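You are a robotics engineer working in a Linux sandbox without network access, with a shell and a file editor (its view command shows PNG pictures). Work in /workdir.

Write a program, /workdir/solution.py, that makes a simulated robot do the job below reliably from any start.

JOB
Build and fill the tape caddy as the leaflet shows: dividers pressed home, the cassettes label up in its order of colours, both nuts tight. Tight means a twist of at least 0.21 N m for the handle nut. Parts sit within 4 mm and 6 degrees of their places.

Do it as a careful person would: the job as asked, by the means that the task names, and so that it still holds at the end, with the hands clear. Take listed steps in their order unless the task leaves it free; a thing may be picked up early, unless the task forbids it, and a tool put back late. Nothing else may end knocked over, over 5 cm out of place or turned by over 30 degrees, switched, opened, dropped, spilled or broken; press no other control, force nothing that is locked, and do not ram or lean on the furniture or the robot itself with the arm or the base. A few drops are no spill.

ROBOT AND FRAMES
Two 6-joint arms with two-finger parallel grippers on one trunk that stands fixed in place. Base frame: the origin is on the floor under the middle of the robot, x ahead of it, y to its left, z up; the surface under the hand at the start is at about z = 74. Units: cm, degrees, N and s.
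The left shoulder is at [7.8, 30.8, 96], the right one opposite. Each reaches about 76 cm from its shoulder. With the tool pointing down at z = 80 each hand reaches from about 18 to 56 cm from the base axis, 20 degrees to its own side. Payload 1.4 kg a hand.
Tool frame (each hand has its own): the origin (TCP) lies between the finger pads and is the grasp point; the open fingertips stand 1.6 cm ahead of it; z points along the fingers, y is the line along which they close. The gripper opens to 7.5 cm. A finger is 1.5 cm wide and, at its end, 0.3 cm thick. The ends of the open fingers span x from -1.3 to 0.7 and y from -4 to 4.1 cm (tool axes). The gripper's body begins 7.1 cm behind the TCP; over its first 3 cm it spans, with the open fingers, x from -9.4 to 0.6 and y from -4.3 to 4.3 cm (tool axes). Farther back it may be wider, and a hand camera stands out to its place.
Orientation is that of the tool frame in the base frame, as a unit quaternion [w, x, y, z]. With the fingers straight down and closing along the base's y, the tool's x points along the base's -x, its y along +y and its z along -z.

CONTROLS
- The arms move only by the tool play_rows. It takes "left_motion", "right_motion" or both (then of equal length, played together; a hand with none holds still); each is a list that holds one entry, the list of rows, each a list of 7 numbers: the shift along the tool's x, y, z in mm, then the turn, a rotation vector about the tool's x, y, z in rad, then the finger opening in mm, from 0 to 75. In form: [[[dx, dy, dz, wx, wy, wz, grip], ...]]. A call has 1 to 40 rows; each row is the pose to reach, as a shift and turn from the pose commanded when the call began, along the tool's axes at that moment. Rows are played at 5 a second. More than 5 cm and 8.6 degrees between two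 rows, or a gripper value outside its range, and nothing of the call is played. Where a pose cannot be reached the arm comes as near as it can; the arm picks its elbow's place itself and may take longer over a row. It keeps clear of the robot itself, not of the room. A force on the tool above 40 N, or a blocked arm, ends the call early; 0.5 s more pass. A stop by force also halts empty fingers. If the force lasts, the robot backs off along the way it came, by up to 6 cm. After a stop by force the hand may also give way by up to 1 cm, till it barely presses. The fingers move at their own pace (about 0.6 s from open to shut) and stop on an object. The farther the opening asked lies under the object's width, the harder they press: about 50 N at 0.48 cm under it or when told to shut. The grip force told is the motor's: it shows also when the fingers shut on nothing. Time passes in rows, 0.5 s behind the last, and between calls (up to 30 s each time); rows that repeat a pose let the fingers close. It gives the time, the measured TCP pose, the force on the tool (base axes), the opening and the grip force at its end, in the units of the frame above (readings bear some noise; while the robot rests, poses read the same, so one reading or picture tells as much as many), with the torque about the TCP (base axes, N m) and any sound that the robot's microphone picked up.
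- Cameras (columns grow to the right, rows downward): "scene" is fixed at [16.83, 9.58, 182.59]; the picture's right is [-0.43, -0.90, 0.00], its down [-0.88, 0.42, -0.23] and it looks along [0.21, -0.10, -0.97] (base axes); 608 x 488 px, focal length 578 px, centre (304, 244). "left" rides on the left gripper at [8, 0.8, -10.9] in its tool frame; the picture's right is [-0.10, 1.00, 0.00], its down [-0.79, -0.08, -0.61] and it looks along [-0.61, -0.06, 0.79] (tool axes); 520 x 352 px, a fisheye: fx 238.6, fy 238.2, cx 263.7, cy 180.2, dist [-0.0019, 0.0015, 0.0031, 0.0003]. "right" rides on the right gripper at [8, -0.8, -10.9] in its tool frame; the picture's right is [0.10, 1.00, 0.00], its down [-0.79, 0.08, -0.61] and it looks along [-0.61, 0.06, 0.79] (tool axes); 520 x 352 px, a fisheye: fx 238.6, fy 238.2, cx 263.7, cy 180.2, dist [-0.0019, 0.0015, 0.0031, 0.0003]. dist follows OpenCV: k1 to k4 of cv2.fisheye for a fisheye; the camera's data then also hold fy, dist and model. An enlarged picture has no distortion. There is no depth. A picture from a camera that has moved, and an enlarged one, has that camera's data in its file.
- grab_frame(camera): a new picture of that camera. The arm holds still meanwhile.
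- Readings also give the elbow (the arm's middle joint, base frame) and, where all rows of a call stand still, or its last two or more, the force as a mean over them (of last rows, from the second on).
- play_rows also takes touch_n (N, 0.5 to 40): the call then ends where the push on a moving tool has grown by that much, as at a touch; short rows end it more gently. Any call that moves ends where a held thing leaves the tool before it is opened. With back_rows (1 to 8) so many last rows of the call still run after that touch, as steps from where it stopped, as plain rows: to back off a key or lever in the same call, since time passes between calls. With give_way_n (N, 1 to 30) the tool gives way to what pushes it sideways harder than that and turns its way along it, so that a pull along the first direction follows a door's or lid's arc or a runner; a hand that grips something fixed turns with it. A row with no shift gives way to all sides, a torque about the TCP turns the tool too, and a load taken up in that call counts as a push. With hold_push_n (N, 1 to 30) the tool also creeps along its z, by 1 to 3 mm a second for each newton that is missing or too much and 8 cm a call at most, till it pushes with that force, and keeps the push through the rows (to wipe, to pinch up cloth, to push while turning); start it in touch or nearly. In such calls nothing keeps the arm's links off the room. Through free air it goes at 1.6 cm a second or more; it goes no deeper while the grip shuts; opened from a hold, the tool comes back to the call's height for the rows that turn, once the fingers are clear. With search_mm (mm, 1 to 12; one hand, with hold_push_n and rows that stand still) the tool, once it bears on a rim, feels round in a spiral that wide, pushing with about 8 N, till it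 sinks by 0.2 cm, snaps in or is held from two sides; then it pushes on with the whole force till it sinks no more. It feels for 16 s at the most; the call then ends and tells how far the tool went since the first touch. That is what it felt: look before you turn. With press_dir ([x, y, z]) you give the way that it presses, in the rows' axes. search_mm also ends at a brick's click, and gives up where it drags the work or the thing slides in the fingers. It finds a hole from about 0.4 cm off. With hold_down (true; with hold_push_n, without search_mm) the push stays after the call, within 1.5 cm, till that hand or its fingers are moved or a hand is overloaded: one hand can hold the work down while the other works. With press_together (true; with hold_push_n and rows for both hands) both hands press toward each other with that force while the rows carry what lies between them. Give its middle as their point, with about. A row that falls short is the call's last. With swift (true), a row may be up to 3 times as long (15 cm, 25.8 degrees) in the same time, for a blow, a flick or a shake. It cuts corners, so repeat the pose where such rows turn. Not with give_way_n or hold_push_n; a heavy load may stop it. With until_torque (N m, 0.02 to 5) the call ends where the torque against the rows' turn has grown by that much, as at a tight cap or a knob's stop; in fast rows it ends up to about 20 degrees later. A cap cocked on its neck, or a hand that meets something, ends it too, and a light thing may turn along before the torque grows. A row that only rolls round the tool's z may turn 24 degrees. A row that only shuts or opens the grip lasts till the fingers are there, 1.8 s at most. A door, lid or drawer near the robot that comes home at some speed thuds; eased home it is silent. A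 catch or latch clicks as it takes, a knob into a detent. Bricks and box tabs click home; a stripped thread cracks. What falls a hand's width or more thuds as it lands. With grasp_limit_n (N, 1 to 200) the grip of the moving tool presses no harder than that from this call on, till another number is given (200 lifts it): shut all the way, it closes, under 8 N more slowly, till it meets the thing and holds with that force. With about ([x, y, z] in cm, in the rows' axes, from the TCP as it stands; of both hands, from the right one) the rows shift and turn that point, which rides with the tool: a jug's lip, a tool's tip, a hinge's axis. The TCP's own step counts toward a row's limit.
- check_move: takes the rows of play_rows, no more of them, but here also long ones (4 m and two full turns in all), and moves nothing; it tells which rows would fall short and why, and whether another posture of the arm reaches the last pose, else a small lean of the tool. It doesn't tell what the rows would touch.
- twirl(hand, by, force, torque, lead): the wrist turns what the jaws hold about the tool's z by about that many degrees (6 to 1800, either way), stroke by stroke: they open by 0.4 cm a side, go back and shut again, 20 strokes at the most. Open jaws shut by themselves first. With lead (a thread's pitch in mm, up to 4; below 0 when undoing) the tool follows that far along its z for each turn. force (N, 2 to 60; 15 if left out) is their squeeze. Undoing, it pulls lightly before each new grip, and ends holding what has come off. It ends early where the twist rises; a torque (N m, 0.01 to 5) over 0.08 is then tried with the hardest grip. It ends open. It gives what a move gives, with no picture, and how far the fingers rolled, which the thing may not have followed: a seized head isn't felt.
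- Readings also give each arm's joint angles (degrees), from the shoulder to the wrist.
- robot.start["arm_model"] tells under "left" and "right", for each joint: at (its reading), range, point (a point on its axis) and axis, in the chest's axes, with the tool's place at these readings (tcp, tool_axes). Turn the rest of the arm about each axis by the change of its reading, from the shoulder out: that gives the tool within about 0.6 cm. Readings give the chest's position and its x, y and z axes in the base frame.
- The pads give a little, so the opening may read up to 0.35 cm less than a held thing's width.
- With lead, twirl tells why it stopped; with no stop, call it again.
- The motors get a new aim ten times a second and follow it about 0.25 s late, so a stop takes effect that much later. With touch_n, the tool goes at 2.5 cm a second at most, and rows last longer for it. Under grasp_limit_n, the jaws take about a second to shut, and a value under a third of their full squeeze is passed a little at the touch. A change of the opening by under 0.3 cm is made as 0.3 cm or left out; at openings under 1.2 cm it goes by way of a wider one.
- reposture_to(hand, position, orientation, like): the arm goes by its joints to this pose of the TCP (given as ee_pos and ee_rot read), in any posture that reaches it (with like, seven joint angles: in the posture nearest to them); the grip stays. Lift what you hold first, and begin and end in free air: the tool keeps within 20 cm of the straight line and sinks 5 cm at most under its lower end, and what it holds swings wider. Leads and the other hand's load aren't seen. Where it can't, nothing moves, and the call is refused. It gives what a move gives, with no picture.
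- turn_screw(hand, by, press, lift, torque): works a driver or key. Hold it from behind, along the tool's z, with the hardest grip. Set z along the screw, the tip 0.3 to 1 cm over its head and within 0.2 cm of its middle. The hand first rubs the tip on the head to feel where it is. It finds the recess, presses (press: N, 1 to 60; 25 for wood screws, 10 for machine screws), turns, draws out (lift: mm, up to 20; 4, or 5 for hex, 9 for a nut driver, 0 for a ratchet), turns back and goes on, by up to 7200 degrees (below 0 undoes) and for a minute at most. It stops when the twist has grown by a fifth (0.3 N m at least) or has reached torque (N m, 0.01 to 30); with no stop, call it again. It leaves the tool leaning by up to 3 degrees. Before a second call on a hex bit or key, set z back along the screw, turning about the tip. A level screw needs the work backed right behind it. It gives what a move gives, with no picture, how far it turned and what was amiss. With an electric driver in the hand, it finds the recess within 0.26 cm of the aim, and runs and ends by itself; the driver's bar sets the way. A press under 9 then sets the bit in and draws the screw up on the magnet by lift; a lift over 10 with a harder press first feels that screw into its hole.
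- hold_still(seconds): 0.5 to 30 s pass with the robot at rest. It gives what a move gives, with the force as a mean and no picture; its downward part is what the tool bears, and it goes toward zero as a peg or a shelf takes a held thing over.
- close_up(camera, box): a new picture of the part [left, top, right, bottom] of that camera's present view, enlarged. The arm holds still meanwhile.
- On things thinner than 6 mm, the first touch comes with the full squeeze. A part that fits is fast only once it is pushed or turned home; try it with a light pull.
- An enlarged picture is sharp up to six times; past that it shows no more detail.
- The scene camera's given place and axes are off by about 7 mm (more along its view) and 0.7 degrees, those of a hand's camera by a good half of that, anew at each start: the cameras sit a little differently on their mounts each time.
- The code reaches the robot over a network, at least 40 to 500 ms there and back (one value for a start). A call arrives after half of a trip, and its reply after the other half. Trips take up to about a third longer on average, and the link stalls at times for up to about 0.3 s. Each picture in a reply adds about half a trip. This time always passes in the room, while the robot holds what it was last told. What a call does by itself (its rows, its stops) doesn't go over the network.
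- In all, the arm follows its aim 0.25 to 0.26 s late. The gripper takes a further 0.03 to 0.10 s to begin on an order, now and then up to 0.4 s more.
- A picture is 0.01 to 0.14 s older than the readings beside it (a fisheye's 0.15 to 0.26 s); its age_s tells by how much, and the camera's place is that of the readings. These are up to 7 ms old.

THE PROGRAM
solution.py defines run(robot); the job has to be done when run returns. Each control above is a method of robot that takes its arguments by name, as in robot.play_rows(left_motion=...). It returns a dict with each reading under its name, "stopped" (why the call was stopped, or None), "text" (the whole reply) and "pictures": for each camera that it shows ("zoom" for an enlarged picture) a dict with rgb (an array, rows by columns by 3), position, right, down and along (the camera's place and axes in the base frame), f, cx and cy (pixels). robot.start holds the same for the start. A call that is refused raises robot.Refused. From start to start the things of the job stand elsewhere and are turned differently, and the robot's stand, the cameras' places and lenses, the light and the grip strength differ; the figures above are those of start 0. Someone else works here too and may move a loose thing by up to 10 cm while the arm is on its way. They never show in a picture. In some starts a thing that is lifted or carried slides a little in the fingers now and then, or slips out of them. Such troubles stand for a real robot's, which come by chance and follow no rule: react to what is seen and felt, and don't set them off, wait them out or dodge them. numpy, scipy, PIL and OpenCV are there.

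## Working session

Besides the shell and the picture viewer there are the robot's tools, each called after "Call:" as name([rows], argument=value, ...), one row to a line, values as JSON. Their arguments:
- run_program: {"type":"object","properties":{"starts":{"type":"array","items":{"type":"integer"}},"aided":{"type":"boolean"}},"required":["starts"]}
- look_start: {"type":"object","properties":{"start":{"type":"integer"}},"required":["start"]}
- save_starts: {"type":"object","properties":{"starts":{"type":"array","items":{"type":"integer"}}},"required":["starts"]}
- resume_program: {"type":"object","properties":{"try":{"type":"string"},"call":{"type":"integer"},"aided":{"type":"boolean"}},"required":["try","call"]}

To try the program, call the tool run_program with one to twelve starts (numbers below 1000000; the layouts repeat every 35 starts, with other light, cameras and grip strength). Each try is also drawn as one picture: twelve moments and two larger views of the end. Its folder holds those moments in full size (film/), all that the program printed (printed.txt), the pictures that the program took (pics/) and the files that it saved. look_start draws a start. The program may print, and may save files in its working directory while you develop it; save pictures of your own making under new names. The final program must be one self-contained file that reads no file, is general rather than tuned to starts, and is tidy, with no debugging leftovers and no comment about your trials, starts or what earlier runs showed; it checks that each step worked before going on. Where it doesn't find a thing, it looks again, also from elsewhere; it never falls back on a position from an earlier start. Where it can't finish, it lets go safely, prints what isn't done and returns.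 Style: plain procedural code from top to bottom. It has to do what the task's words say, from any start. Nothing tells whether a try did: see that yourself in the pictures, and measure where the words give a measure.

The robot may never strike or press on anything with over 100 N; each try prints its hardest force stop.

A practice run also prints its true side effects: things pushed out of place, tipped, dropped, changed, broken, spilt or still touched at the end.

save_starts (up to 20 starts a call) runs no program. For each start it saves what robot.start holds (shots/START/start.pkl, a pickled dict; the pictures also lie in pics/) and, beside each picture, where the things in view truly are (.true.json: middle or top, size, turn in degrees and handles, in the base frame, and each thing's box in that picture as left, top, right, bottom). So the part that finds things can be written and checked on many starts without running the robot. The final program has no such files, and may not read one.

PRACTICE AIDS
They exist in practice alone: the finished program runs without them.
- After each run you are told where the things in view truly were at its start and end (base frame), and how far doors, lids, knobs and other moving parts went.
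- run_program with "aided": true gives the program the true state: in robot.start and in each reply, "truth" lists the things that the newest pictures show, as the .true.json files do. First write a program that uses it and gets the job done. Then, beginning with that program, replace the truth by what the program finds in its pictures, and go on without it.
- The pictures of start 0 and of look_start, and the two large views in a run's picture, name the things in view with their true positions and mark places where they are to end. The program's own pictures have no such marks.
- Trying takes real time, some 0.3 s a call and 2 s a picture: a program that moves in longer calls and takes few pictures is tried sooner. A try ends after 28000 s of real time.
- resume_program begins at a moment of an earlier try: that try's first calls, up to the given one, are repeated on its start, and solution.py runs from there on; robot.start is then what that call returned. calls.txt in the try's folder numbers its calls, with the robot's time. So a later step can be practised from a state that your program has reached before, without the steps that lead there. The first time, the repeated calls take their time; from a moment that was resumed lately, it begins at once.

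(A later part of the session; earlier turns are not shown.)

```bash
cd /workdir && cat src/track.py src/look.py
```

```text
# ---------------------------------------------------------------- matching a model's edges to a picture

def expected_colour(solids, index, normal, directions, up):
    """Log colours of what rays meet; rays that meet no solid and point down meet the table."""
    paints = np.array([PAINT.get(s["paint"], (np.nan,) * 3) for _, s in solids] + [PAINT["table"]], float)[index]
    paints[(index < 0) & (directions @ up > -0.2)] = np.nan
    shade = np.where(index < 0, 1.0, np.clip(normal @ up, -0.3, 1))[:, None]
    return np.log(paints * (np.array([0.52, 0.58, 0.6]) * (1 - shade) + shade) + 8)


def edge_samples(pic, T, shape, others, step=14.0):
    """The visible edge points of a body at T in the camera's frame, with the colour step to expect at each."""
    own = spread_out(shape, T)
    P, tangent, edge = [np.zeros((0, 3))], [np.zeros((0, 3))], [np.zeros(0, int)]
    for Ts, s in own:
        if s["edges"]:
            for p, t in outline(s, inv(Ts)[:3, 3], step * np.linalg.norm(Ts[:3, 3]) / pic["f"]):
                P.append(apply(Ts, p))
                tangent.append(t @ Ts[:3, :3].T)
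                edge.append(np.full(len(p), len(edge)))
    P, tangent, edge = np.vstack(P), np.vstack(tangent), np.concatenate(edge)
    uv = project(pic, P)
    along = unit(project(pic, P + 0.01 * tangent) - uv)
    keep = (P[:, 2] > 2) & in_view(pic, uv, 3)
    P, uv, along, edge = P[keep], uv[keep], along[keep], edge[keep]
    across = along[:, ::-1] * [1, -1]
    solids, n, dist = own + others, len(P), np.linalg.norm(P, axis=1)
    side = across * (1.2 + 0.04 * pic["f"] / dist)[:, None]
    directions = rays(pic, np.vstack([uv + side, uv - side, uv]))
    depth, index, normal = cast(np.zeros(3), directions, solids)
    robot = np.array([s["paint"] == "robot" for _, s in solids] + [False])[index] & (depth < np.tile(dist, 3) + 1.5)
    colour = expected_colour(solids, index, normal, directions, pic["up"])
    mine = (index >= 0) & (index < len(own))
    a, b = slice(0, n), slice(n, 2 * n)
    keep = (depth[2 * n:] > dist - 0.3 - 2 * dist / pic["f"]) & (mine[a] | mine[b]) & ~robot[a] & ~robot[b]
    change = colour[a] - colour[b]
    change += 1.5 * (change - change.mean(1, keepdims=True))
    size = np.linalg.norm(change, axis=1)
    keep &= ~((size < 0.05) & (np.sum(normal[a] * normal[b], 1) > 0.9))
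    known = size > 0.25
    change = np.where(known[:, None], change / (size[:, None] + 1e-9), 0.0)
    return dict(X=apply(inv(T), P[keep]), across=across[keep], change=change[keep], known=known[keep],
                edge=edge[keep], dist=dist[keep])


def pixel_rates(pic, T, X):
    """Pixels of body points and how they move with the body's six degrees of freedom."""
    uv = project(pic, apply(T, X))
    return uv, np.stack([(project(pic, apply(moved(T, d), X)) - uv) / 1e-4 for d in np.eye(6) * 1e-4], -1)


def step_strength(step, m):
    """How strongly relative colour steps (samples, places, rgb) look like the expected ones."""
    step = 2.5 * step - 0.5 * (step[..., :1] + step[..., 1:2] + step[..., 2:])
    signed = np.einsum("nkc,nc->nk", step, m["change"].astype(np.float32))
    return np.where(m["known"][:, None], signed, 0.7 * np.sqrt(np.einsum("nkc,nkc->nk", step, step)))


def coarse_match(pic, T, cov, sample):
    """Search the poses that cov allows for the one whose edges fit best, from blurred to sharp."""
    root, rng = np.linalg.cholesky(cov + 1e-12 * np.eye(6)), np.random.default_rng(0)
    T0, centre, width = T, np.zeros(6), 1.15 * np.eye(6)
    for _ in range(9):
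        T = moved(T0, root @ centre)
        m = sample(T, 22.0)
        if len(m["X"]) < 4:
            return T
        some = rng.permutation(len(m["X"]))[:130]
        m = {k: v[some] for k, v in m.items()}
        uv, J = pixel_rates(pic, T, m["X"])
        draws = rng.standard_normal((600, 6)) @ width.T
        draws[0] = 0
        slide = (J @ root).astype(np.float32) @ draws.T.astype(np.float32)
        scatter = np.median(np.linalg.norm(slide[:, :, :60], axis=1))
        if scatter < 2.2:
            return T
        sigma = 2.0 ** np.clip(np.round(np.log2(scatter / 4)), 0, 3)
        at, side = uv[:, None] + slide.transpose(0, 2, 1), 1.3 * sigma * m["across"][:, None]
        a, b = pick_pixels(smooth(pic, sigma), at + side), pick_pixels(smooth(pic, sigma), at - side)
        score = 60 * np.tanh(step_strength(2 * (a - b) / (a + b + 16), m) / 0.45).mean(0)
        best = draws[np.argsort(0.5 * np.sum((centre + draws) ** 2, 1) - score)[:14]]
        lead = 0.6 * best[0] + 0.4 * best[:4].mean(0)
        centre = centre + lead
        width = np.linalg.cholesky(0.55 * (best - lead).T @ (best - lead) / len(best) + 0.15 * width @ width.T)
    return moved(T0, root @ centre)


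def edge_offsets(pic, T, m, reach):
    """How far across each edge sample the picture's edge lies, and how much it is to be trusted."""
    uv, J = pixel_rates(pic, T, m["X"])
    t = np.arange(-reach - 1.5, reach + 1.6, 0.5)
    along = m["across"][:, ::-1] * [-1, 1]
    at = uv[:, None] + t[:, None] * m["across"][:, None]
    profile = sum(pick_pixels(smooth(pic, 0.8), at + k * along[:, None]) for k in (-1.5, 0, 1.5)) / 3
    strength = step_strength((profile[:, 4:] - profile[:, :-4]) / (profile.mean(1, keepdims=True) + 12), m)
    t, left, mid, right = t[3:-3], strength[:, :-2], strength[:, 1:-1], strength[:, 2:]
    peak = (mid >= left) & (mid > right) & (mid > 0.035)
    k = np.argmax(np.where(peak, np.sqrt(np.abs(mid)) * np.exp(-0.5 * (t / (0.7 * reach)) ** 2), 0), 1)
    i = np.arange(len(uv))
    bend = left[i, k] - 2 * mid[i, k] + right[i, k] - 1e-9
    found = t[k] + 0.25 * np.clip((left[i, k] - right[i, k]) / bend, -1, 1)
    trust = np.where(peak[i, k], np.clip(mid[i, k] / 0.15, 0, 1), 0.0)
    return found, trust, np.einsum("nc,ncd->nd", m["across"], J)


def match(pic, T0, cov, sample):
    """Fit a body's pose in the camera's frame. Gives the pose, its covariance, the share of edges found and
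    their number. sample(T, step) gives the body's edge points."""
    T = coarse_match(pic, T0, cov, sample)
    prior = np.linalg.inv(cov + 1e-12 * np.eye(6))
    for reach in (7.0, 4.5, 3.0):
        m = sample(T, 12.0)
        if len(m["X"]) < 4:
            return T0, cov, 0.0, 0
        found, trust, J = edge_offsets(pic, T, m, reach)
        noise = np.hypot(0.35, 0.015 * pic["f"] / m["dist"])
        weight = trust / np.maximum(np.bincount(m["edge"])[m["edge"]] / 3, 1) / noise ** 2
        d = np.zeros(6)
        for scale in (0.5, 0.35, 0.25, 0.2, 0.2):
            w = weight / (1 + ((found - J @ d) / np.maximum(scale * reach, 1.3 * noise)) ** 2) ** 2
            info = prior + J.T @ (J * w[:, None])
            d = np.linalg.solve(info, J.T @ (w * found) - prior @ offset(T0, T))
        T = moved(T, d)
    return T, np.linalg.inv(info), np.mean((np.abs(found - J @ d) < 0.6 + 1.8 * noise) & (trust > 0.3)), len(found)


# ---------------------------------------------------------------- looking

def log(*words):
    pass


def keep(*words):
    pass


def checkpoint(*words):
    pass


def adopt(pic, camera):
    """Tie a new picture to the filter; a hand camera's place tells that arm's joint readings."""
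    if camera in HANDS:
        note_joints(camera, inverse(camera, camera_pose(pic) @ inv(ARM[camera]["mount"]))[0])
    return dict(pic, camera=camera)


def surroundings(pic, without=()):
    """All known solids near a picture's field of view, in the camera's frame."""
    view = inv(where(pic["camera"] + " camera"))
    pic["up"] = view[:3, 2]
    solids = [pair for hand in HANDS for pair in arm_solids(hand, hand != pic["camera"])]
    for name, thing in THING.items():
        if name not in without:
            solids += spread_out(thing["shape"], where(name))
    h, w = pic["rgb"].shape[:2]
    corners = rays(pic, np.array([[0, 0], [w, 0], [0, h], [w, h]], float))
    axis = unit(corners.mean(0))
    opening = np.arccos((corners @ axis).min())
    near = []
    for T, s in solids:
        T = view @ T
        dist = np.linalg.norm(T[:3, 3])
        if dist < s["reach"] or np.arccos(T[:3, 3] @ axis / dist) < opening + np.arcsin(s["reach"] / dist) + 0.1:
            near.append((T, s))
    return near


def picture_noise(name, T):
    """What one picture cannot tell about a thing's pose: mostly its distance, and more so for a small thing."""
    size = 2 * THING[name]["shape"][0]["reach"]
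    sight = inv(T)[:3, 3]
    cov = variances(0.008, 0.03 + 1.2 / size)
    cov[:3, :3] += np.outer(sight, sight) * (0.015 / size) ** 2
    return cov


def riders(name):
    return [n for n in THING if PARENT[n] == name]


def fit_thing(pic, name, extra=None):
    """Match a thing in a picture near where the filter expects it, without yet believing the result.
    With extra uncertainty, what rides on the thing is matched along with it."""
    T0, H, cov = relative(pic["camera"] + " camera", name)
    cov, family = cov + picture_noise(name, T0), [] if extra is None else riders(name)
    before, others = cov if extra is None else cov + extra, surroundings(pic, [name] + family)
    shape = THING[name]["shape"] + [dict(s, T=T) for n in family for T, s in spread_out(THING[n]["shape"], VALUE[n])]
    T, after, share, count = match(pic, T0, before, lambda T, step: edge_samples(pic, T, shape, others, step))
    change = offset(T0, T)
    return dict(H=H, before=before, after=after, change=change, share=share, count=count, extra=extra,
                surprise=change @ np.linalg.solve(cov, change))


def believe(fit):
    update_filter(fit["H"], fit["before"], fit["change"], fit["after"])


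def corners_of(name):
    thing = THING[name]
    signs = np.array(np.meshgrid([-1, 1], [-1, 1], [-1, 1])).reshape(3, -1).T
    return apply(where(name), np.vstack([apply(T, signs * half) for T, half in thing["blocks"]]))


def snapshot(camera, points=None, border=8):
    """A new picture: the camera's whole view, or an enlarged one of the part that holds the points."""
    robot = LINK["robot"]
    if points is not None:
        lens = ARM[camera]["lens"] if camera in HANDS else ROOM["lens"]
        h, w = lens["rgb"].shape[:2]
        P = apply(inv(where(camera + " camera")), points)
        uv = project(lens, P[P[:, 2] > 1])
        if len(uv):
            low, high = np.clip(uv.min(0) - border, 0, [w, h]), np.clip(uv.max(0) + border, 0, [w, h])
            middle, half = (low + high) / 2, np.maximum((high - low) / 2, w / 13)
            frame_box = np.clip(np.r_[middle - half, middle + half], 0, [w, h, w, h]).astype(int)
            if (high - low).min() > 4 and half.max() < (150 if camera in HANDS else 280):
                return adopt(robot.close_up(camera=camera, box=frame_box.tolist())["pictures"]["zoom"], camera)
    return adopt(robot.grab_frame(camera=camera)["pictures"][camera], camera)


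FINGER_OUTER = [(0.6, y, z) for y, z in ((4.18, 0.6), (4.29, 0), (4.43, -0.8), (4.69, -1.6), (5.11, -2.6), (5.94, -4.6))]
FINGER_INNER = [(x, 3.75, z) for x, z in ((-4.33, -3.8), (-3.72, -3), (-3.07, -2), (-2.44, -1), (-1.85, 0))]
FINGER_TIP = [(0.6, 3.86, 1.54), (0.6, 3.88, 1.54)]


def calibrate_mount(hand, pics):
    """Find where the camera sits from the open fingers' outline in the mean of several pictures."""
    pic = {key: pics[0][key] for key in ("f", "fy", "cx", "cy", "dist")}
    pic["rgb"] = np.mean([p["rgb"] for p in pics], 0)
    X, tangent, edge = [], [], []
    for s in (-1, 1):
        for chain in (FINGER_OUTER, FINGER_INNER, FINGER_TIP):
            for a, b in zip(np.array(chain) * [1, s, 1], np.array(chain[1:]) * [1, s, 1]):
                X += [a + (b - a) * k for k in (0.17, 0.5, 0.83)]
                tangent += [s * unit(b - a)] * 3
                edge += [len(edge)] * 3

    def sample(T, step):
        P = apply(T, X)
        along = unit(project(pic, apply(T, np.array(X) + 0.01 * np.array(tangent))) - project(pic, P))
        return dict(X=np.array(X), across=along[:, ::-1] * [1, -1], change=np.full((len(X), 3), 3 ** -0.5),
                    known=np.ones(len(X), bool), edge=np.array(edge), dist=np.linalg.norm(P, axis=1))

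    T0, H, cov = relative(hand + " camera", hand)
    cov = cov + variances(0.04, 0.6)
    T, after, share, _ = match(pic, T0, cov, sample)
    log("mount", hand, share, T[:3, 3], T0[:3, 3])
    if share > 0.6:
        update_filter(H, cov, offset(T0, T), after)
    return share > 0.6


def share_seen(hand, C, points, hidden=()):
    """The share of the points that the hand's camera would see from the pose C."""
    mount, held = VALUE[hand + " camera"], ARM[hand]["held"]
    own = spread_out(hand_shape(round(ARM[hand]["grip"] / 10 if held is None else ARM[hand]["gap"], 1)), inv(mount))
    own += spread_out(THING[held]["shape"][:1], inv(mount) @ VALUE[held]) if held else []
    solids = arm_solids(other(hand)) + [pair for name, thing in THING.items() if name not in (*hidden, held)
                                        for pair in spread_out(thing["shape"][:1], where(name))]
    P = apply(inv(C), points)
    seen = in_view(ARM[hand]["lens"], project(ARM[hand]["lens"], P), 12) & (cast(0 * UP, unit(P), own)[1] < 0)
    return np.mean(seen & (cast(C[:3, 3], unit(points - C[:3, 3]), solids)[0] > np.linalg.norm(P, axis=1) - 0.4))


def find_view(hand, points, distances, liking=None, hidden=(), slopes=(28, 85)):
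    """A posture from which the hand's camera sees the points well, or None. liking(sight) adds a cost."""
    rng, n = RANDOM, 5000
    target = (points.min(0) + points.max(0)) / 2
    az, slope = rng.uniform(0, 2 * np.pi, n), rng.uniform(*slopes, n) * DEG
    sight = -np.column_stack([np.cos(slope) * np.cos(az), np.cos(slope) * np.sin(az), np.sin(slope)])
    right = unit(np.cross(sight, rng.standard_normal((n, 3))))
    aim = Rotation.from_rotvec(np.column_stack([rng.uniform(-24, -8, n), rng.uniform(-10, 10, n), np.zeros(n)]) * DEG)
    C = pose(np.stack([right, np.cross(sight, right), sight], -1) @ aim.as_matrix(),
             target - sight * rng.uniform(*distances, (n, 1)))
    q, room = solve(hand, C @ inv(VALUE[hand + " camera"]))
    cost = travel(ARM[hand]["joints"], q) / 60 + (liking(sight) if liking else 0) + 0.1 * np.maximum(12 - room, 0)
    order = np.flatnonzero(room > 4)
    order = order[np.argsort(cost[order])][:400]
    order = order[posture_gap(hand, q[order], obstacles()) > 2.5] if len(order) else order
    best = (np.inf, None)
    for k in order[:50]:
        if cost[k] > best[0]:
            break
        seen = share_seen(hand, C[k], points, hidden)
        if cost[k] + 6 * (1 - seen) < best[0] and seen > 0.3:
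            best = (cost[k] + 6 * (1 - seen), q[k])
    return best[1]


def read_holes(pic, name):
    """Find which face of a divider or an upright has the dowel holes, and make that its bottom."""
    T = relative(pic["camera"] + " camera", name)[0]
    solids, top = surroundings(pic, [name]), SIZE[THING[name]["kind"]][2] / 2
    for side in (-1, 1):
        spots = np.array([[(dx, y + dy, side * top) for dx in (-0.1, 0, 0.1) for dy in (-0.1, 0, 0.1)]
                          for y in (-DOWEL, DOWEL, -1.0, 1.0)])
        P = apply(T, spots)
        dist, uv = np.linalg.norm(P, axis=-1), project(pic, P)
        facing = -side * unit(P[0, 4]) @ T[:3, 2]
        seen = in_view(pic, uv[:, 4], 4) & (cast(0 * UP, unit(P[:, 4]), solids)[0] > dist[:, 4] - 0.3)
        if facing < 0.3 or facing * pic["f"] / dist.mean() < 7:
            continue
        light = pick_pixels(smooth(pic, 0.8), uv).sum(-1).mean(-1)
        ratios = [light[k] / light[k + 2] for k in (0, 1) if seen[k] and seen[k + 2]]
        log("holes", name, side, facing, np.array(ratios))
        if ratios and (max(ratios) < 0.72 or min(ratios) > 0.86):
            if (max(ratios) < 0.72) == (side > 0):
                turn_block(name, pose(rot([np.pi, 0, 0]), 0 * UP))
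            THING[name]["oriented"] = True
            return


def slack(name, cm, degrees):
    """The covariance, in its own axes, with which a thing may have slid in the fingers or on the table."""
    if PARENT[name] not in HANDS:
        return level_cov(where(name), cm, degrees)
    A = adjoint(inv(VALUE[name]))
    return A @ variances([cm, 0.02 * cm, cm], [0.1 * degrees, degrees, 0.1 * degrees]) @ A.T


def track(pic, name):
    """Update a thing from a picture, searching wider if it isn't quite where it was expected.
    Gives True if it was found, False if it is not there and None if the picture can't tell."""
    fit, good = fit_thing(pic, name), 0.68 if name in ("base", "rack") else 0.78
    if fit["count"] < 12:
        return None
    for cm, degrees in ((0.4, 4), (1.3, 12)):
        if (fit["share"] < good or fit["surprise"] > 30 and fit["extra"] is None) and PARENT[name] != "base":
            wider = fit_thing(pic, name, slack(name, cm, degrees))
            margin = -0.02 if fit["surprise"] > 30 and fit["extra"] is None else 0.12
            if wider["share"] > max(fit["share"] + margin, 0.55) and wider["count"] > 0.6 * fit["count"]:
                fit = wider
    log("track", pic["camera"], name, "share", fit["share"], fit["count"], "surprise", fit["surprise"],
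        fit["change"] * [1, 1, 1, 57, 57, 57], "" if fit["extra"] is None else "WIDE")
    if fit["share"] < 0.5:
        return False if fit["count"] > 25 and fit["share"] < 0.4 else None
    if fit["extra"] is not None:
        loosen(name, fit["extra"])
    believe(fit)
    return True


def look(camera, names, points=None, border=10, neighbours=False):
    """Take a picture of the things and update them, and if asked all others in it. Gives track's verdicts."""
    pic = snapshot(camera, np.vstack([corners_of(name) for name in names]) if points is None else points, border)
    verdicts = {name: track(pic, name) for name in names}
    view = inv(where(camera + " camera"))
    for name in [n for n in THING if neighbours and n not in names and n != "leaflet"]:
        P = apply(view, where(name)[:3, 3])
        if P[2] > 3 and np.linalg.norm(P) < 42 and in_view(pic, project(pic, P), 5):
            verdicts[name] = track(pic, name)
    for name in verdicts:
        if verdicts[name] and THING[name]["kind"] in ("divider", "upright") and not THING[name].get("oriented"):
            read_holes(pic, name)
    keep(pic, list(verdicts))
    return verdicts
```

```bash
cd /workdir && cat src/move.py src/plan.py src/goal.py
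```

```text
# ---------------------------------------------------------------- moving without touching

ROOM = {}
LINK = {}


def other(hand):
    return HANDS[hand == "left"]


def obstacles(without=()):
    """Boxes to keep off: the robot's stand, the walls at the table's ends and all things not in a hand.
    While a thing's place is unknown, all the space in which it could stand counts too."""
    ends = min(ROOM["outline"][:, 1].min(), -55), max(ROOM["outline"][:, 1].max(), 58)
    boxes = [(shift([4, 0, 85]), np.array([12.0, 42.0, 8.0]))]
    boxes += [(shift([40, y + 21 * np.sign(y), 100]), np.array([70.0, 20.0, 70.0])) for y in ends]
    if ROOM.get("unsure"):
        boxes.append((shift([60, 0, TABLE]), np.array([40.0, 80.0, 11.0])))
    if "leaflet" not in THING:
        boxes.append((shift([80, 0, TABLE]), np.array([20.0, 50.0, 28.0])))
    for name, thing in THING.items():
        if name not in without and PARENT[name] not in HANDS:
            T = where(name)
            boxes += [(T @ Tb, half) for Tb, half in thing["blocks"]]
    return boxes


def place_balls(T, balls):
    points = balls[:, :3] @ np.swapaxes(T[..., :3, :3], -1, -2) + T[..., None, :3, 3]
    return np.concatenate([points, np.broadcast_to(balls[:, 3:], points.shape[:-1] + (1,))], -1)


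def box_gap(points, T, half):
    d = np.abs((points - T[:3, 3]) @ T[:3, :3]) - half
    return np.linalg.norm(np.maximum(d, 0), axis=-1) + np.minimum(d.max(-1), 0)


def clearance(balls, boxes, limit=3.0):
    """The least distance, up to limit, from balls (..., n, 4) to the table and the boxes."""
    flat = balls.reshape(-1, 4)
    x, y, low, wide = flat[:, 0], flat[:, 1], flat[:, 2] - flat[:, 3] - limit, flat[:, 3] + limit
    gap = np.minimum(low + limit - TABLE, limit)
    if len(flat):
        left, right = (flat[:, :2] - wide[:, None]).min(0), (flat[:, :2] + wide[:, None]).max(0)
        for T, half in boxes:
            reach, c = np.abs(T[:3, :3]) @ half, T[:3, 3]
            if (c[:2] + reach[:2] > left).all() and (c[:2] - reach[:2] < right).all():
                near = np.flatnonzero((low < c[2] + reach[2]) & (np.abs(y - c[1]) < reach[1] + wide))
                near = near[np.abs(x[near] - c[0]) < reach[0] + wide[near]]
                gap[near] = np.minimum(gap[near], box_gap(flat[near, :3], T, half) - flat[near, 3])
    return gap.reshape(balls.shape[:-1]).min(-1)


def tool_at(hand, q):
    return foot_error(hand) @ forward(hand, q + VALUE[hand + " zero"])[0]


def carried_balls(hand):
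    balls = hand_balls(hand, round(max(ARM[hand]["gap"], ARM[hand]["grip"] / 10), 1))
    held = ARM[hand]["held"]
    return balls if held is None else np.vstack([balls, place_balls(VALUE[held], part_balls(THING[held]["kind"]))])


def bulk(hand, q):
    """A whole arm as a few big balls, to keep the two arms apart."""
    side = 0.85 if hand == "left" else -0.85
    tool = [(0, 0, 0, 3.0), (-2, 3, -4, 4.0), (-2, -3, -4, 4.0), (-7, 3, -7, 4.0), (-7, -3, -7, 4.0),
            (-4.4, 0, -12, 4.5), (3, side, -12, 2.5), (8.6, side, -11.8, 2.5)]
    held = ARM[hand]["held"]
    if held is not None:
        tool += [(*p[:3], 1.0) for p in place_balls(VALUE[held], part_balls(THING[held]["kind"]))[::5]]
    return np.concatenate([place_balls(tool_at(hand, q), np.array(tool)), arm_balls(hand, q)], -2)


def arms_gap(mine, theirs):
    d = np.linalg.norm(mine[..., :, None, :3] - theirs[:, :3], axis=-1) - mine[..., :, None, 3] - theirs[:, 3]
    return d.min((-1, -2))


def posture_gap(hand, q, boxes, limit=3.0):
    """The clearance of an arm, with what it carries, from the room and from the other arm."""
    gap = clearance(np.concatenate([place_balls(tool_at(hand, q), carried_balls(hand)), arm_balls(hand, q)[..., :-2, :]],
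                                   -2), boxes, limit)
    theirs = bulk(other(hand), np.array([ARM[other(hand)]["joints"], *ARM[other(hand)]["claims"]])).reshape(-1, 4)
    return np.minimum(gap, arms_gap(bulk(hand, q), theirs) - 1.5)


def travel(a, b):
    """About how far the gripper moves between two postures, in cm."""
    return np.linalg.norm((b - a) * [50, 50, 38, 25, 22, 12], axis=-1)


def between(a, b, step):
    n = int(travel(a, b) / step) + 1
    return a + np.outer(np.arange(1, n + 1) / n, b - a)


def find_route(hand, goal):
    """Corner postures of a clear way to the goal posture, or None. The margin may shrink near both ends."""
    start, boxes, rng = ARM[hand]["joints"], obstacles(), np.random.default_rng(0)
    ends = posture_gap(hand, np.array([start, goal]), boxes)

    def clear(corners, margin):
        for step in (6.0, 1.0):
            q = np.vstack([between(a, b, step) for a, b in zip(corners, corners[1:])])
            need = np.minimum(margin, np.minimum(ends[0] - 0.15 + 0.12 * travel(start, q),
                                                 ends[1] - 0.15 + 0.12 * travel(goal, q)))
            if (posture_gap(hand, q, boxes) < need).any():
                return False
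        return True

    def above(q, height):
        """A posture higher up, its tool leaning further if the wrist's range asks for it."""
        T = tool_at(hand, q)
        out = unit((T[:3, 3] - ARM[hand]["foot"]) * [1, 1, 0])
        for lean in np.arange(0, 50, 8) * DEG:
            up, room = solve(hand, pose(rot(lean * np.cross(out, UP)) @ T[:3, :3], T[:3, 3] + height * UP))
            if room > 1:
                return up
        return q + np.array([0, -height / 50, 0, 0, 0, 0])

    low, high = ARM[hand]["range"].T + np.array([[0.05], [-0.05]])
    routes = [[start, goal]]
    routes += [[start, above(start, a), above(goal, b), goal] for a in (0, 4, 9, 15, 22) for b in (0, 4, 9, 15, 22)]
    routes.sort(key=lambda corners: sum(map(travel, corners, corners[1:])))
    for margin in (2.5, 1.2):
        for corners in routes:
            if clear(corners, margin):
                return corners
        for k in range(120):
            first, last = above(start, rng.uniform(0, 18)), above(goal, rng.uniform(0, 18))
            via = (first + last) / 2 + rng.normal([0, -0.2, 0, 0, 0, 0], [0.25, 0.2, 0.3, 0.4, 0.4, 0.4])
            corners = [start, first, np.clip(via, low, high), last, goal]
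            if clear(corners, margin):
                return corners
    return None


def take_in(reply):
    for hand in HANDS:
        note_joints(hand, inverse(hand, read_pose(reply, hand))[0])
        ARM[hand]["gap"] = reply[hand + "_finger_gap"]
    return reply


def cut_short(reply):
    return bool(reply["stopped"]) or any("reach" in key for key in reply)


def play(hand, poses, **options):
    """Play commanded poses as rows, in as many calls as it takes. Gives the last reply."""
    a, poses = ARM[hand], list(poses)
    while True:
        rows = []
        for T in poses[:40]:
            d = offset(a["command"], T)
            if np.linalg.norm(d[3:]) > 2.6:
                break
            rows.append([float(x) for x in (*(10 * d[:3]), *d[3:], a["grip"])])
        reply = take_in(LINK["robot"].play_rows(**{hand + "_motion": [rows]}, **options))
        a["command"], poses = poses[len(rows) - 1], poses[len(rows):]
        if cut_short(reply):
            a["command"] = read_pose(reply, hand)
        if cut_short(reply) or not poses:
            return reply


def rows_through(hand, postures, step):
    """Commanded poses along a fine chain of postures: at most step cm apart, and closer at both ends."""
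    T = np.concatenate([ARM[hand]["command"][None], forward(hand, postures)[0]])
    d = inv(T[:-1]) @ T[1:]
    turn = np.arccos(np.clip((np.trace(d[:, :3, :3], axis1=1, axis2=2) - 1) / 2, -1, 1))
    length = np.r_[0, np.cumsum(np.maximum(np.linalg.norm(d[:, :3, 3], axis=1) / step, turn / (6.5 * DEG)))]
    marks, at = [], 0.0
    while at < length[-1]:
        at += min(1.0, 0.3 + 0.6 * at, 0.25 + 0.4 * (length[-1] - at))
        marks.append(min(np.searchsorted(length, at), len(T) - 1))
    return list(T[marks]) + [T[-1]]


def go(hand, goal):
    """Move to a posture round whatever is in the way. Tells whether it got there."""
    corners = find_route(hand, goal)
    if corners is None:
        return False
    corners[0] = inverse(hand, ARM[hand]["command"])[0]
    chain = np.vstack([between(a, b, 0.25) for a, b in zip(corners, corners[1:])])
    return not cut_short(play(hand, rows_through(hand, chain, 3.0 if ARM[hand]["held"] else 4.2)))


def line(A, B, step, turn=4 * DEG):
    d = offset(A, B)
    n = int(max(np.linalg.norm(d[:3]) / step, np.linalg.norm(d[3:]) / turn)) + 1
    return [moved(A, d * k / n) for k in range(1, n + 1)]


def reading_for(hand, T):
    return forward(hand, solve_exactly(hand, T))[0]


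def slide(hand, T, step=1.0, **options):
    """Move the true tool straight to T."""
    goal = reading_for(hand, T)
    return play(hand, line(ARM[hand]["command"], goal, step) + [goal], **options)


def set_grip(hand, cm, **options):
    ARM[hand]["grip"] = float(np.clip(10 * cm, 0, 75))
    return play(hand, [ARM[hand]["command"]] * 3, **options)


PARK = np.radians([-35, -16, 114, 74, 90, 0])


def park(hand):
    return travel(ARM[hand]["joints"], PARK) < 2 or go(hand, PARK)


def reach(hand, goal, also=()):
    """Go to a posture. The other arm first makes way if it is near that one or those that are to follow."""
    theirs = bulk(other(hand), ARM[other(hand)]["joints"])
    if arms_gap(bulk(hand, np.array([goal, *also])), theirs).min() < 3.5:
        park(other(hand))
    return go(hand, goal) or park(other(hand)) and go(hand, goal)


def nudge(hand, T, step=0.6, gain=1.0):
    """Move the true tool straight to T, keeping the lead that the command has over the arm."""
    goal = moved(ARM[hand]["command"], gain * offset(where(hand), T))
    return play(hand, line(ARM[hand]["command"], goal, step) + [goal])


def lag(hand):
    """How far the tool stands above its command; it grows with what the tool presses on."""
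    return forward(hand, ARM[hand]["joints"])[0][2, 3] - ARM[hand]["command"][2, 3]


def rise(hand, height):
    """Lift the tool straight up, as far as the arm allows."""
    T = where(hand)
    heights = np.linspace(0, height, 12)
    room = solve(hand, shift(np.outer(heights, UP)) @ T)[1]
    top = heights[max(np.argmax(np.r_[room[1:], -1] < 0.5), 1)]
    start = ARM[hand]["command"]
    low, high = (reading_for(hand, shift(h * UP) @ T) for h in (min(top, 1.0), top))
    return play(hand, line(start, low, 0.5) + line(low, high, 1.2) + [high])


# ---------------------------------------------------------------- choosing grasps and regrasps

PAD = np.array([(x, 0, z, 0) for z in np.arange(1.45, -1.6, -0.3) for x in np.arange(0.45, -0.7 - 0.85 * (1.6 - z), -0.3)])
ROUND = ("nut", "bottle")
PICK_PATH = [shift(h * UP) for h in (0, 1.5, 3.5)]


@lru_cache(None)
def grasps(kind):
    """Tool poses in a part's frame, with the width to grip and a cost for each."""
    half, found, angles = np.array(SIZE[kind]) / 2, [], np.arange(72) * 5 * DEG
    palm = np.array([(x, 0, -5.6, 0) for x in range(-9, 2)])
    for i in ([1] if kind in ROUND else np.flatnonzero(half < 3.5)):
        plane = [(i + 1) % 3, (i + 2) % 3]
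        face = dict(nut=np.array([0.55, 0.7]), bottle=np.array([1.5, 0.7])).get(kind, half[plane])
        spots = [np.linspace(-1, 1, min(2 * int(h / 1.6) + 3, 9)) * (h - min(0.9, 0.5 * h)) for h in face]
        spots = dict(nut=[(0.2, 0.3, 0.42, 0.55), (-0.2, 0, 0.2)], bottle=[(-0.8, 0, 0.7), (0,)]).get(kind, spots)
        for sign in ((1,) if kind in ROUND else (1, -1)):
            R = np.zeros((72, 3, 3))
            R[:, i, 1], R[:, plane, 2] = sign, np.column_stack([np.cos(angles), np.sin(angles)])
            R[:, :, 0] = np.cross(R[:, :, 1], R[:, :, 2])
            for centre in np.stack(np.meshgrid(*spots), -1).reshape(-1, 2) @ np.eye(3)[plane]:
                T = pose(R, centre - R[:, :, 2])
                pads = place_balls(T, PAD)[..., :3]
                inside = (np.abs(pads[..., plane]) < face).all(-1)
                area = 0.09 * inside.sum(1)
                middle = (pads * inside[..., None]).sum(1) / np.maximum(inside.sum(1), 1)[:, None]
                cost = 0.35 / np.maximum(area, 0.3) + 0.03 * np.linalg.norm(middle, axis=1) + 0.25 * (area > 5)
                cost += 0.6 * (half[i] > 3.2) + (1.5 * np.abs(middle[:, 0]) if kind in ROUND else 0)
                ok = (area > 0.55) & (box_gap(place_balls(T, palm)[..., :3], np.eye(4), half).min(1) > 0.3)
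                found += [(g, 2 * half[i], c) for g, c in zip(T[ok], cost[ok])]
    return tuple(np.array(v) for v in zip(*found))


def opening_for(kind, width):
    return np.minimum(width + (0.9 if kind == "cassette" else 1.4), 7.5)


@lru_cache(None)
def rests(kind):
    """The ways a part may be put down on the table: its pose, a cost for how easily it tips, and the grasps
    that keep the fingers level and the gripper off the table."""
    half, G, found = np.array(SIZE[kind]) / 2, grasps(kind)[0], []
    turns = [(0, 0, 0), (0, 90, 0), (0, -90, 0), (180, 0, 0), (90, 0, 0), (-90, 0, 0)]
    for R in [rot(np.radians(turn)) for turn in turns[:1 if kind in ROUND else 6]]:
        extent = np.abs(R) @ half
        T = pose(R, UP * (TABLE + extent[2]))
        ok = (np.abs((T @ G)[:, 2, 1]) < 0.1) & ((T @ G)[:, 2, 2] < 0.1)
        ok[ok] = clearance(place_balls(T @ G[ok], hand_balls("left", 3.0)), []) > 0.17
        if extent[2] / extent[:2].min() < 6.5:
            found.append((T, 0.04 * extent[2] / extent[:2].min(), ok))
    return found


def reach_cost(hand, T, path):
    """A cost for tool poses from the room in the arm's joints along a path; infinite where there is none."""
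    room = np.min([solve(hand, step @ T)[1] for step in path], 0)
    cost = 0.5 * np.clip(1 - room / 16, 0, 1) ** 2 + 0.15 * (1 + T[..., 2, 2]) + 0.6 * (room < 4)
    return np.where(room > 1.5, cost, np.inf)


def crowd_cost(hand, T, opening, path, boxes):
    """A cost for tool poses from how near the gripper and the arm come to other things along a path."""
    gap = np.full(len(T), 1.5)
    for step in path:
        for width in np.unique(opening):
            some = np.flatnonzero((opening == width) & (gap > 0.17))
            there = step @ T[some]
            balls = [place_balls(there, hand_balls(hand, width)), arm_balls(hand, solve(hand, there)[0])[..., :5, :]]
            gap[some] = np.minimum(gap[some], clearance(np.concatenate(balls, -2), boxes, 1.5))
    return np.where(gap > 0.17, 0.25 * (1 - gap / 1.5) + 0.06 / np.maximum(gap, 0.1), np.inf)


def free_spots(kind, boxes, count):
    """Places on the table, spread out, with the most room round them."""
    x, y = np.meshgrid(np.arange(24, 62, 1.5), np.arange(-48, 48, 1.5))
    P = np.column_stack([x.ravel(), y.ravel(), np.full(x.size, TABLE + 0.5)])
    room = np.min([box_gap(P, T, half) for T, half in boxes], 0)
    near, far = np.sort([np.hypot(*(P - ARM[hand]["foot"])[:, :2].T) for hand in HANDS], 0)
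    need = min(max(SIZE[kind][:2]) / 2, 5)
    score = np.minimum(room, 11) - 0.4 * np.maximum(near - 42, 0) - 0.04 * np.maximum(far - 48, 0)
    score[(room < need + 1.5) | (table_margin(P) < need + 2)] = -np.inf
    spots = []
    for k in range(count):
        best = np.argmax(score - 0.5 * np.maximum(far - 48, 0) * (k % 3 == 1))
        if np.isfinite(score[best]):
            spots.append(P[best] * [1, 1, 0])
            score -= 6 * np.exp(-np.sum((P - P[best]) ** 2, 1) / 7.0 ** 2)
            score[best] = -np.inf
    return spots


def table_poses(kind, boxes, count):
    """Poses in which a part could be put down: (pose, cost, usable grasps, number of the place)."""
    found = []
    for n, spot in enumerate(free_spots(kind, boxes, count)):
        near = [(T, half) for T, half in boxes if box_gap(spot + TABLE * UP, T, half) < max(SIZE[kind]) + 2]
        for rest, toll, usable in rests(kind):
            T = shift(spot) @ spin(np.arange(0, 360, 20) * DEG) @ rest
            P = place_balls(T, part_balls(kind))[..., :3]
            room = np.min([table_margin(P).min(1)] + [box_gap(P, *block).min(1) for block in near], 0)
            found += [(t, toll, usable, n if kind in ROUND else len(found) + k) for k, t in enumerate(T[room > 1.3])]
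    return found


def plan_transfer(name, goals, path, liking=None, without=(), spots=9):
    """The cheapest chain of picks and puts that brings a part to one of the goal poses, where the hand follows
    the path. Gives the cost and a list of steps (hand, pose picked at, grasp, width, pose put at)."""
    kind, holder = THING[name]["kind"], PARENT[name]
    boxes, (G, width, own) = obstacles([name, *without]), grasps(kind)
    starts = [where(name) @ spin(a * DEG) for a in range(0, 360, 15 if kind in ROUND else 360)]
    if holder in HANDS:
        G, width, own = np.r_[G, [inv(VALUE[name])]], np.r_[width, THING[name]["width"]], np.r_[own, 0]
        starts = starts[:1]
    places, n = starts + list(goals), len(G)
    ends, group = len(places), [0] * len(starts) + [1] * len(goals)

    def costs(T, some, steps):
        return np.concatenate([reach_cost(hand, T @ G[some], steps) + own[some] + 0.5 for hand in HANDS], -1)

    def check(k, columns, row):
        """Add to a place's costs what its surroundings ask."""
        for h, hand in enumerate(HANDS):
            some = np.flatnonzero((columns // n == h) & np.isfinite(row))
            g, at_goal = columns[some] % n, group[k] == 1
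            row[some] += crowd_cost(hand, places[k] @ G[g], opening_for(kind, width[g]), path if at_goal else PICK_PATH, boxes)
            row[some] += liking(places[k], G[g]) if liking and at_goal else 0

    def cheapest(M):
        at, trail, best = np.where(np.equal(group, 0), 0.0, np.inf), [], (np.inf, [])
        for _ in range(4):
            holding = (at[:, None] + M).min(0)
            put = (holding + M).min(1)
            trail.append((at, holding, put))
            k = np.argmin(np.where(np.equal(group, 1), put, np.inf))
            if group[k] == 1 and put[k] < best[0]:
                best = (put[k], [])
                for step in range(len(trail) - 1, -1, -1):
                    g = np.argmin(trail[step][1] + M[k])
                    source = np.argmin(trail[step][0] + M[:, g])
                    best[1].insert(0, (source, g, k))
                    k = np.argmin(np.where(np.equal(group, group[source]), trail[step - 1][2], np.inf))
            at = np.full(max(group) + 1, np.inf)
            np.minimum.at(at, group, put)
            at[:2] = np.inf
            at = at[group]
            if at.min() + 1.4 > best[0]:
                break
        return best

    columns, M = np.arange(2 * n), np.full((ends, 2 * n), np.inf, np.float32)
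    for k, T in enumerate(places):
        some = np.flatnonzero((np.abs((T @ G)[:, 2, 1]) < 0.5) & ((T @ G)[:, 2, 2] < 0.25))
        if k == 0 and holder in HANDS:
            M[0, HANDS.index(holder) * n + n - 1] = 0
            continue
        M[k, np.r_[some, some + n]] = costs(T, some, path if group[k] else PICK_PATH[::2])
        check(k, columns, M[k])
    total, chain = cheapest(M)
    first, last = M[:len(starts)].min(0), M[len(starts):].min(0)
    if total > 3.4 and spots and np.isfinite(first.min() + last.min()):
        staged, rng = table_poses(kind, boxes, spots), np.random.default_rng(0)
        usable = {id(u): np.r_[u, True][:n] for _, _, u, _ in staged}
        wanted = np.zeros(n, bool)
        for u in usable.values():
            for cost in (*first.reshape(2, n), *last.reshape(2, n), own):
                order = np.argsort(np.where(u, cost + 0.4 * rng.random(n), np.inf))[:22]
                wanted[order[np.isfinite(cost[order])]] = True
        some = np.flatnonzero(wanted | (first.reshape(2, n).min(0) == 0))
        columns = np.r_[some, some + n]
        M = np.vstack([M[:, columns], np.full((len(staged), len(columns)), np.inf, np.float32)])
        places, group = places + [p[0] for p in staged], group + [2 + p[3] for p in staged]
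        for key, u in usable.items():
            rows, inner = np.flatnonzero([id(p[2]) == key for p in staged]), np.flatnonzero(u[some])
            T = np.array(places)[ends + rows, None]
            cost = costs(T, some[inner], PICK_PATH[::2]) + staged[rows[0]][1] + 0.15
            cost[np.tile((np.abs((T @ G[some[inner]])[..., 2, 1]) > 0.35), 2)] = np.inf
            M[np.ix_(ends + rows, np.r_[inner, inner + len(some)])] = cost
        checked = set(range(ends))
        while True:
            total, chain = cheapest(M)
            doubtful = {k for step in chain for k in step[::2]} - checked
            if not doubtful:
                break
            for k in doubtful:
                check(k, columns, M[k])
            checked |= doubtful
            if len(checked) > ends + 250:
                M[[k not in checked for k in range(len(M))]] = np.inf
    return total, [(HANDS[columns[g] // n], places[a], G[columns[g] % n], width[columns[g] % n], places[b]) for a, g, b in chain]


# ---------------------------------------------------------------- where the parts belong

SEAT = dict(divider=PLATE + 1.9, upright=PLATE + 5.25, cassette=PLATE + 3.45, handle=PLATE + 11.3,
            nut=ROD_TOP + 0.55, bottle=4.5)
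ENTRY = dict(divider=1.1, upright=13.4, cassette=3.8, handle=2.9, nut=0.0, bottle=1.2)
HOVER = dict(divider=4.5, upright=15.0, cassette=8.0, handle=4.5, nut=1.8, bottle=4.0)


def about(point, angle):
    """A turn about the plumb line through a point."""
    return shift(point) @ spin(angle) @ shift(-np.asarray(point))


def plan_fitting(name, x, **options):
    """Plan how to bring a part to its seat at x along the base."""
    kind = THING[name]["kind"]
    seat = where("base") @ shift([x, 0, SEAT[kind]])
    goals = [seat @ spin(a * DEG) for a in range(0, 360, 15 if kind in ROUND else 180)]
    goals += [T @ pose(rot([np.pi, 0, 0]), 0 * UP) for T in goals if kind == "handle"]
    path = [shift(h * UP) for h in np.unique([0, ENTRY[kind] / 2, ENTRY[kind] + 0.4, HOVER[kind]])]
    if kind == "nut":
        path += [about(seat[:3, 3], -a * DEG) for a in (35, 70)]

    def liking(T, G):
        """Hold a part by its thin sides, and one that must be pressed home where the push goes through it."""
        across = np.abs(G[:, 1 if kind == "handle" else 0, 1]) < 0.9
        return 2.0 * across * (kind not in ROUND) + 1.5 * (1 + (T @ G)[:, 2, 2]) * (1 if kind == "divider" else 0.3)

    return plan_transfer(name, goals, path, liking, **options)
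```

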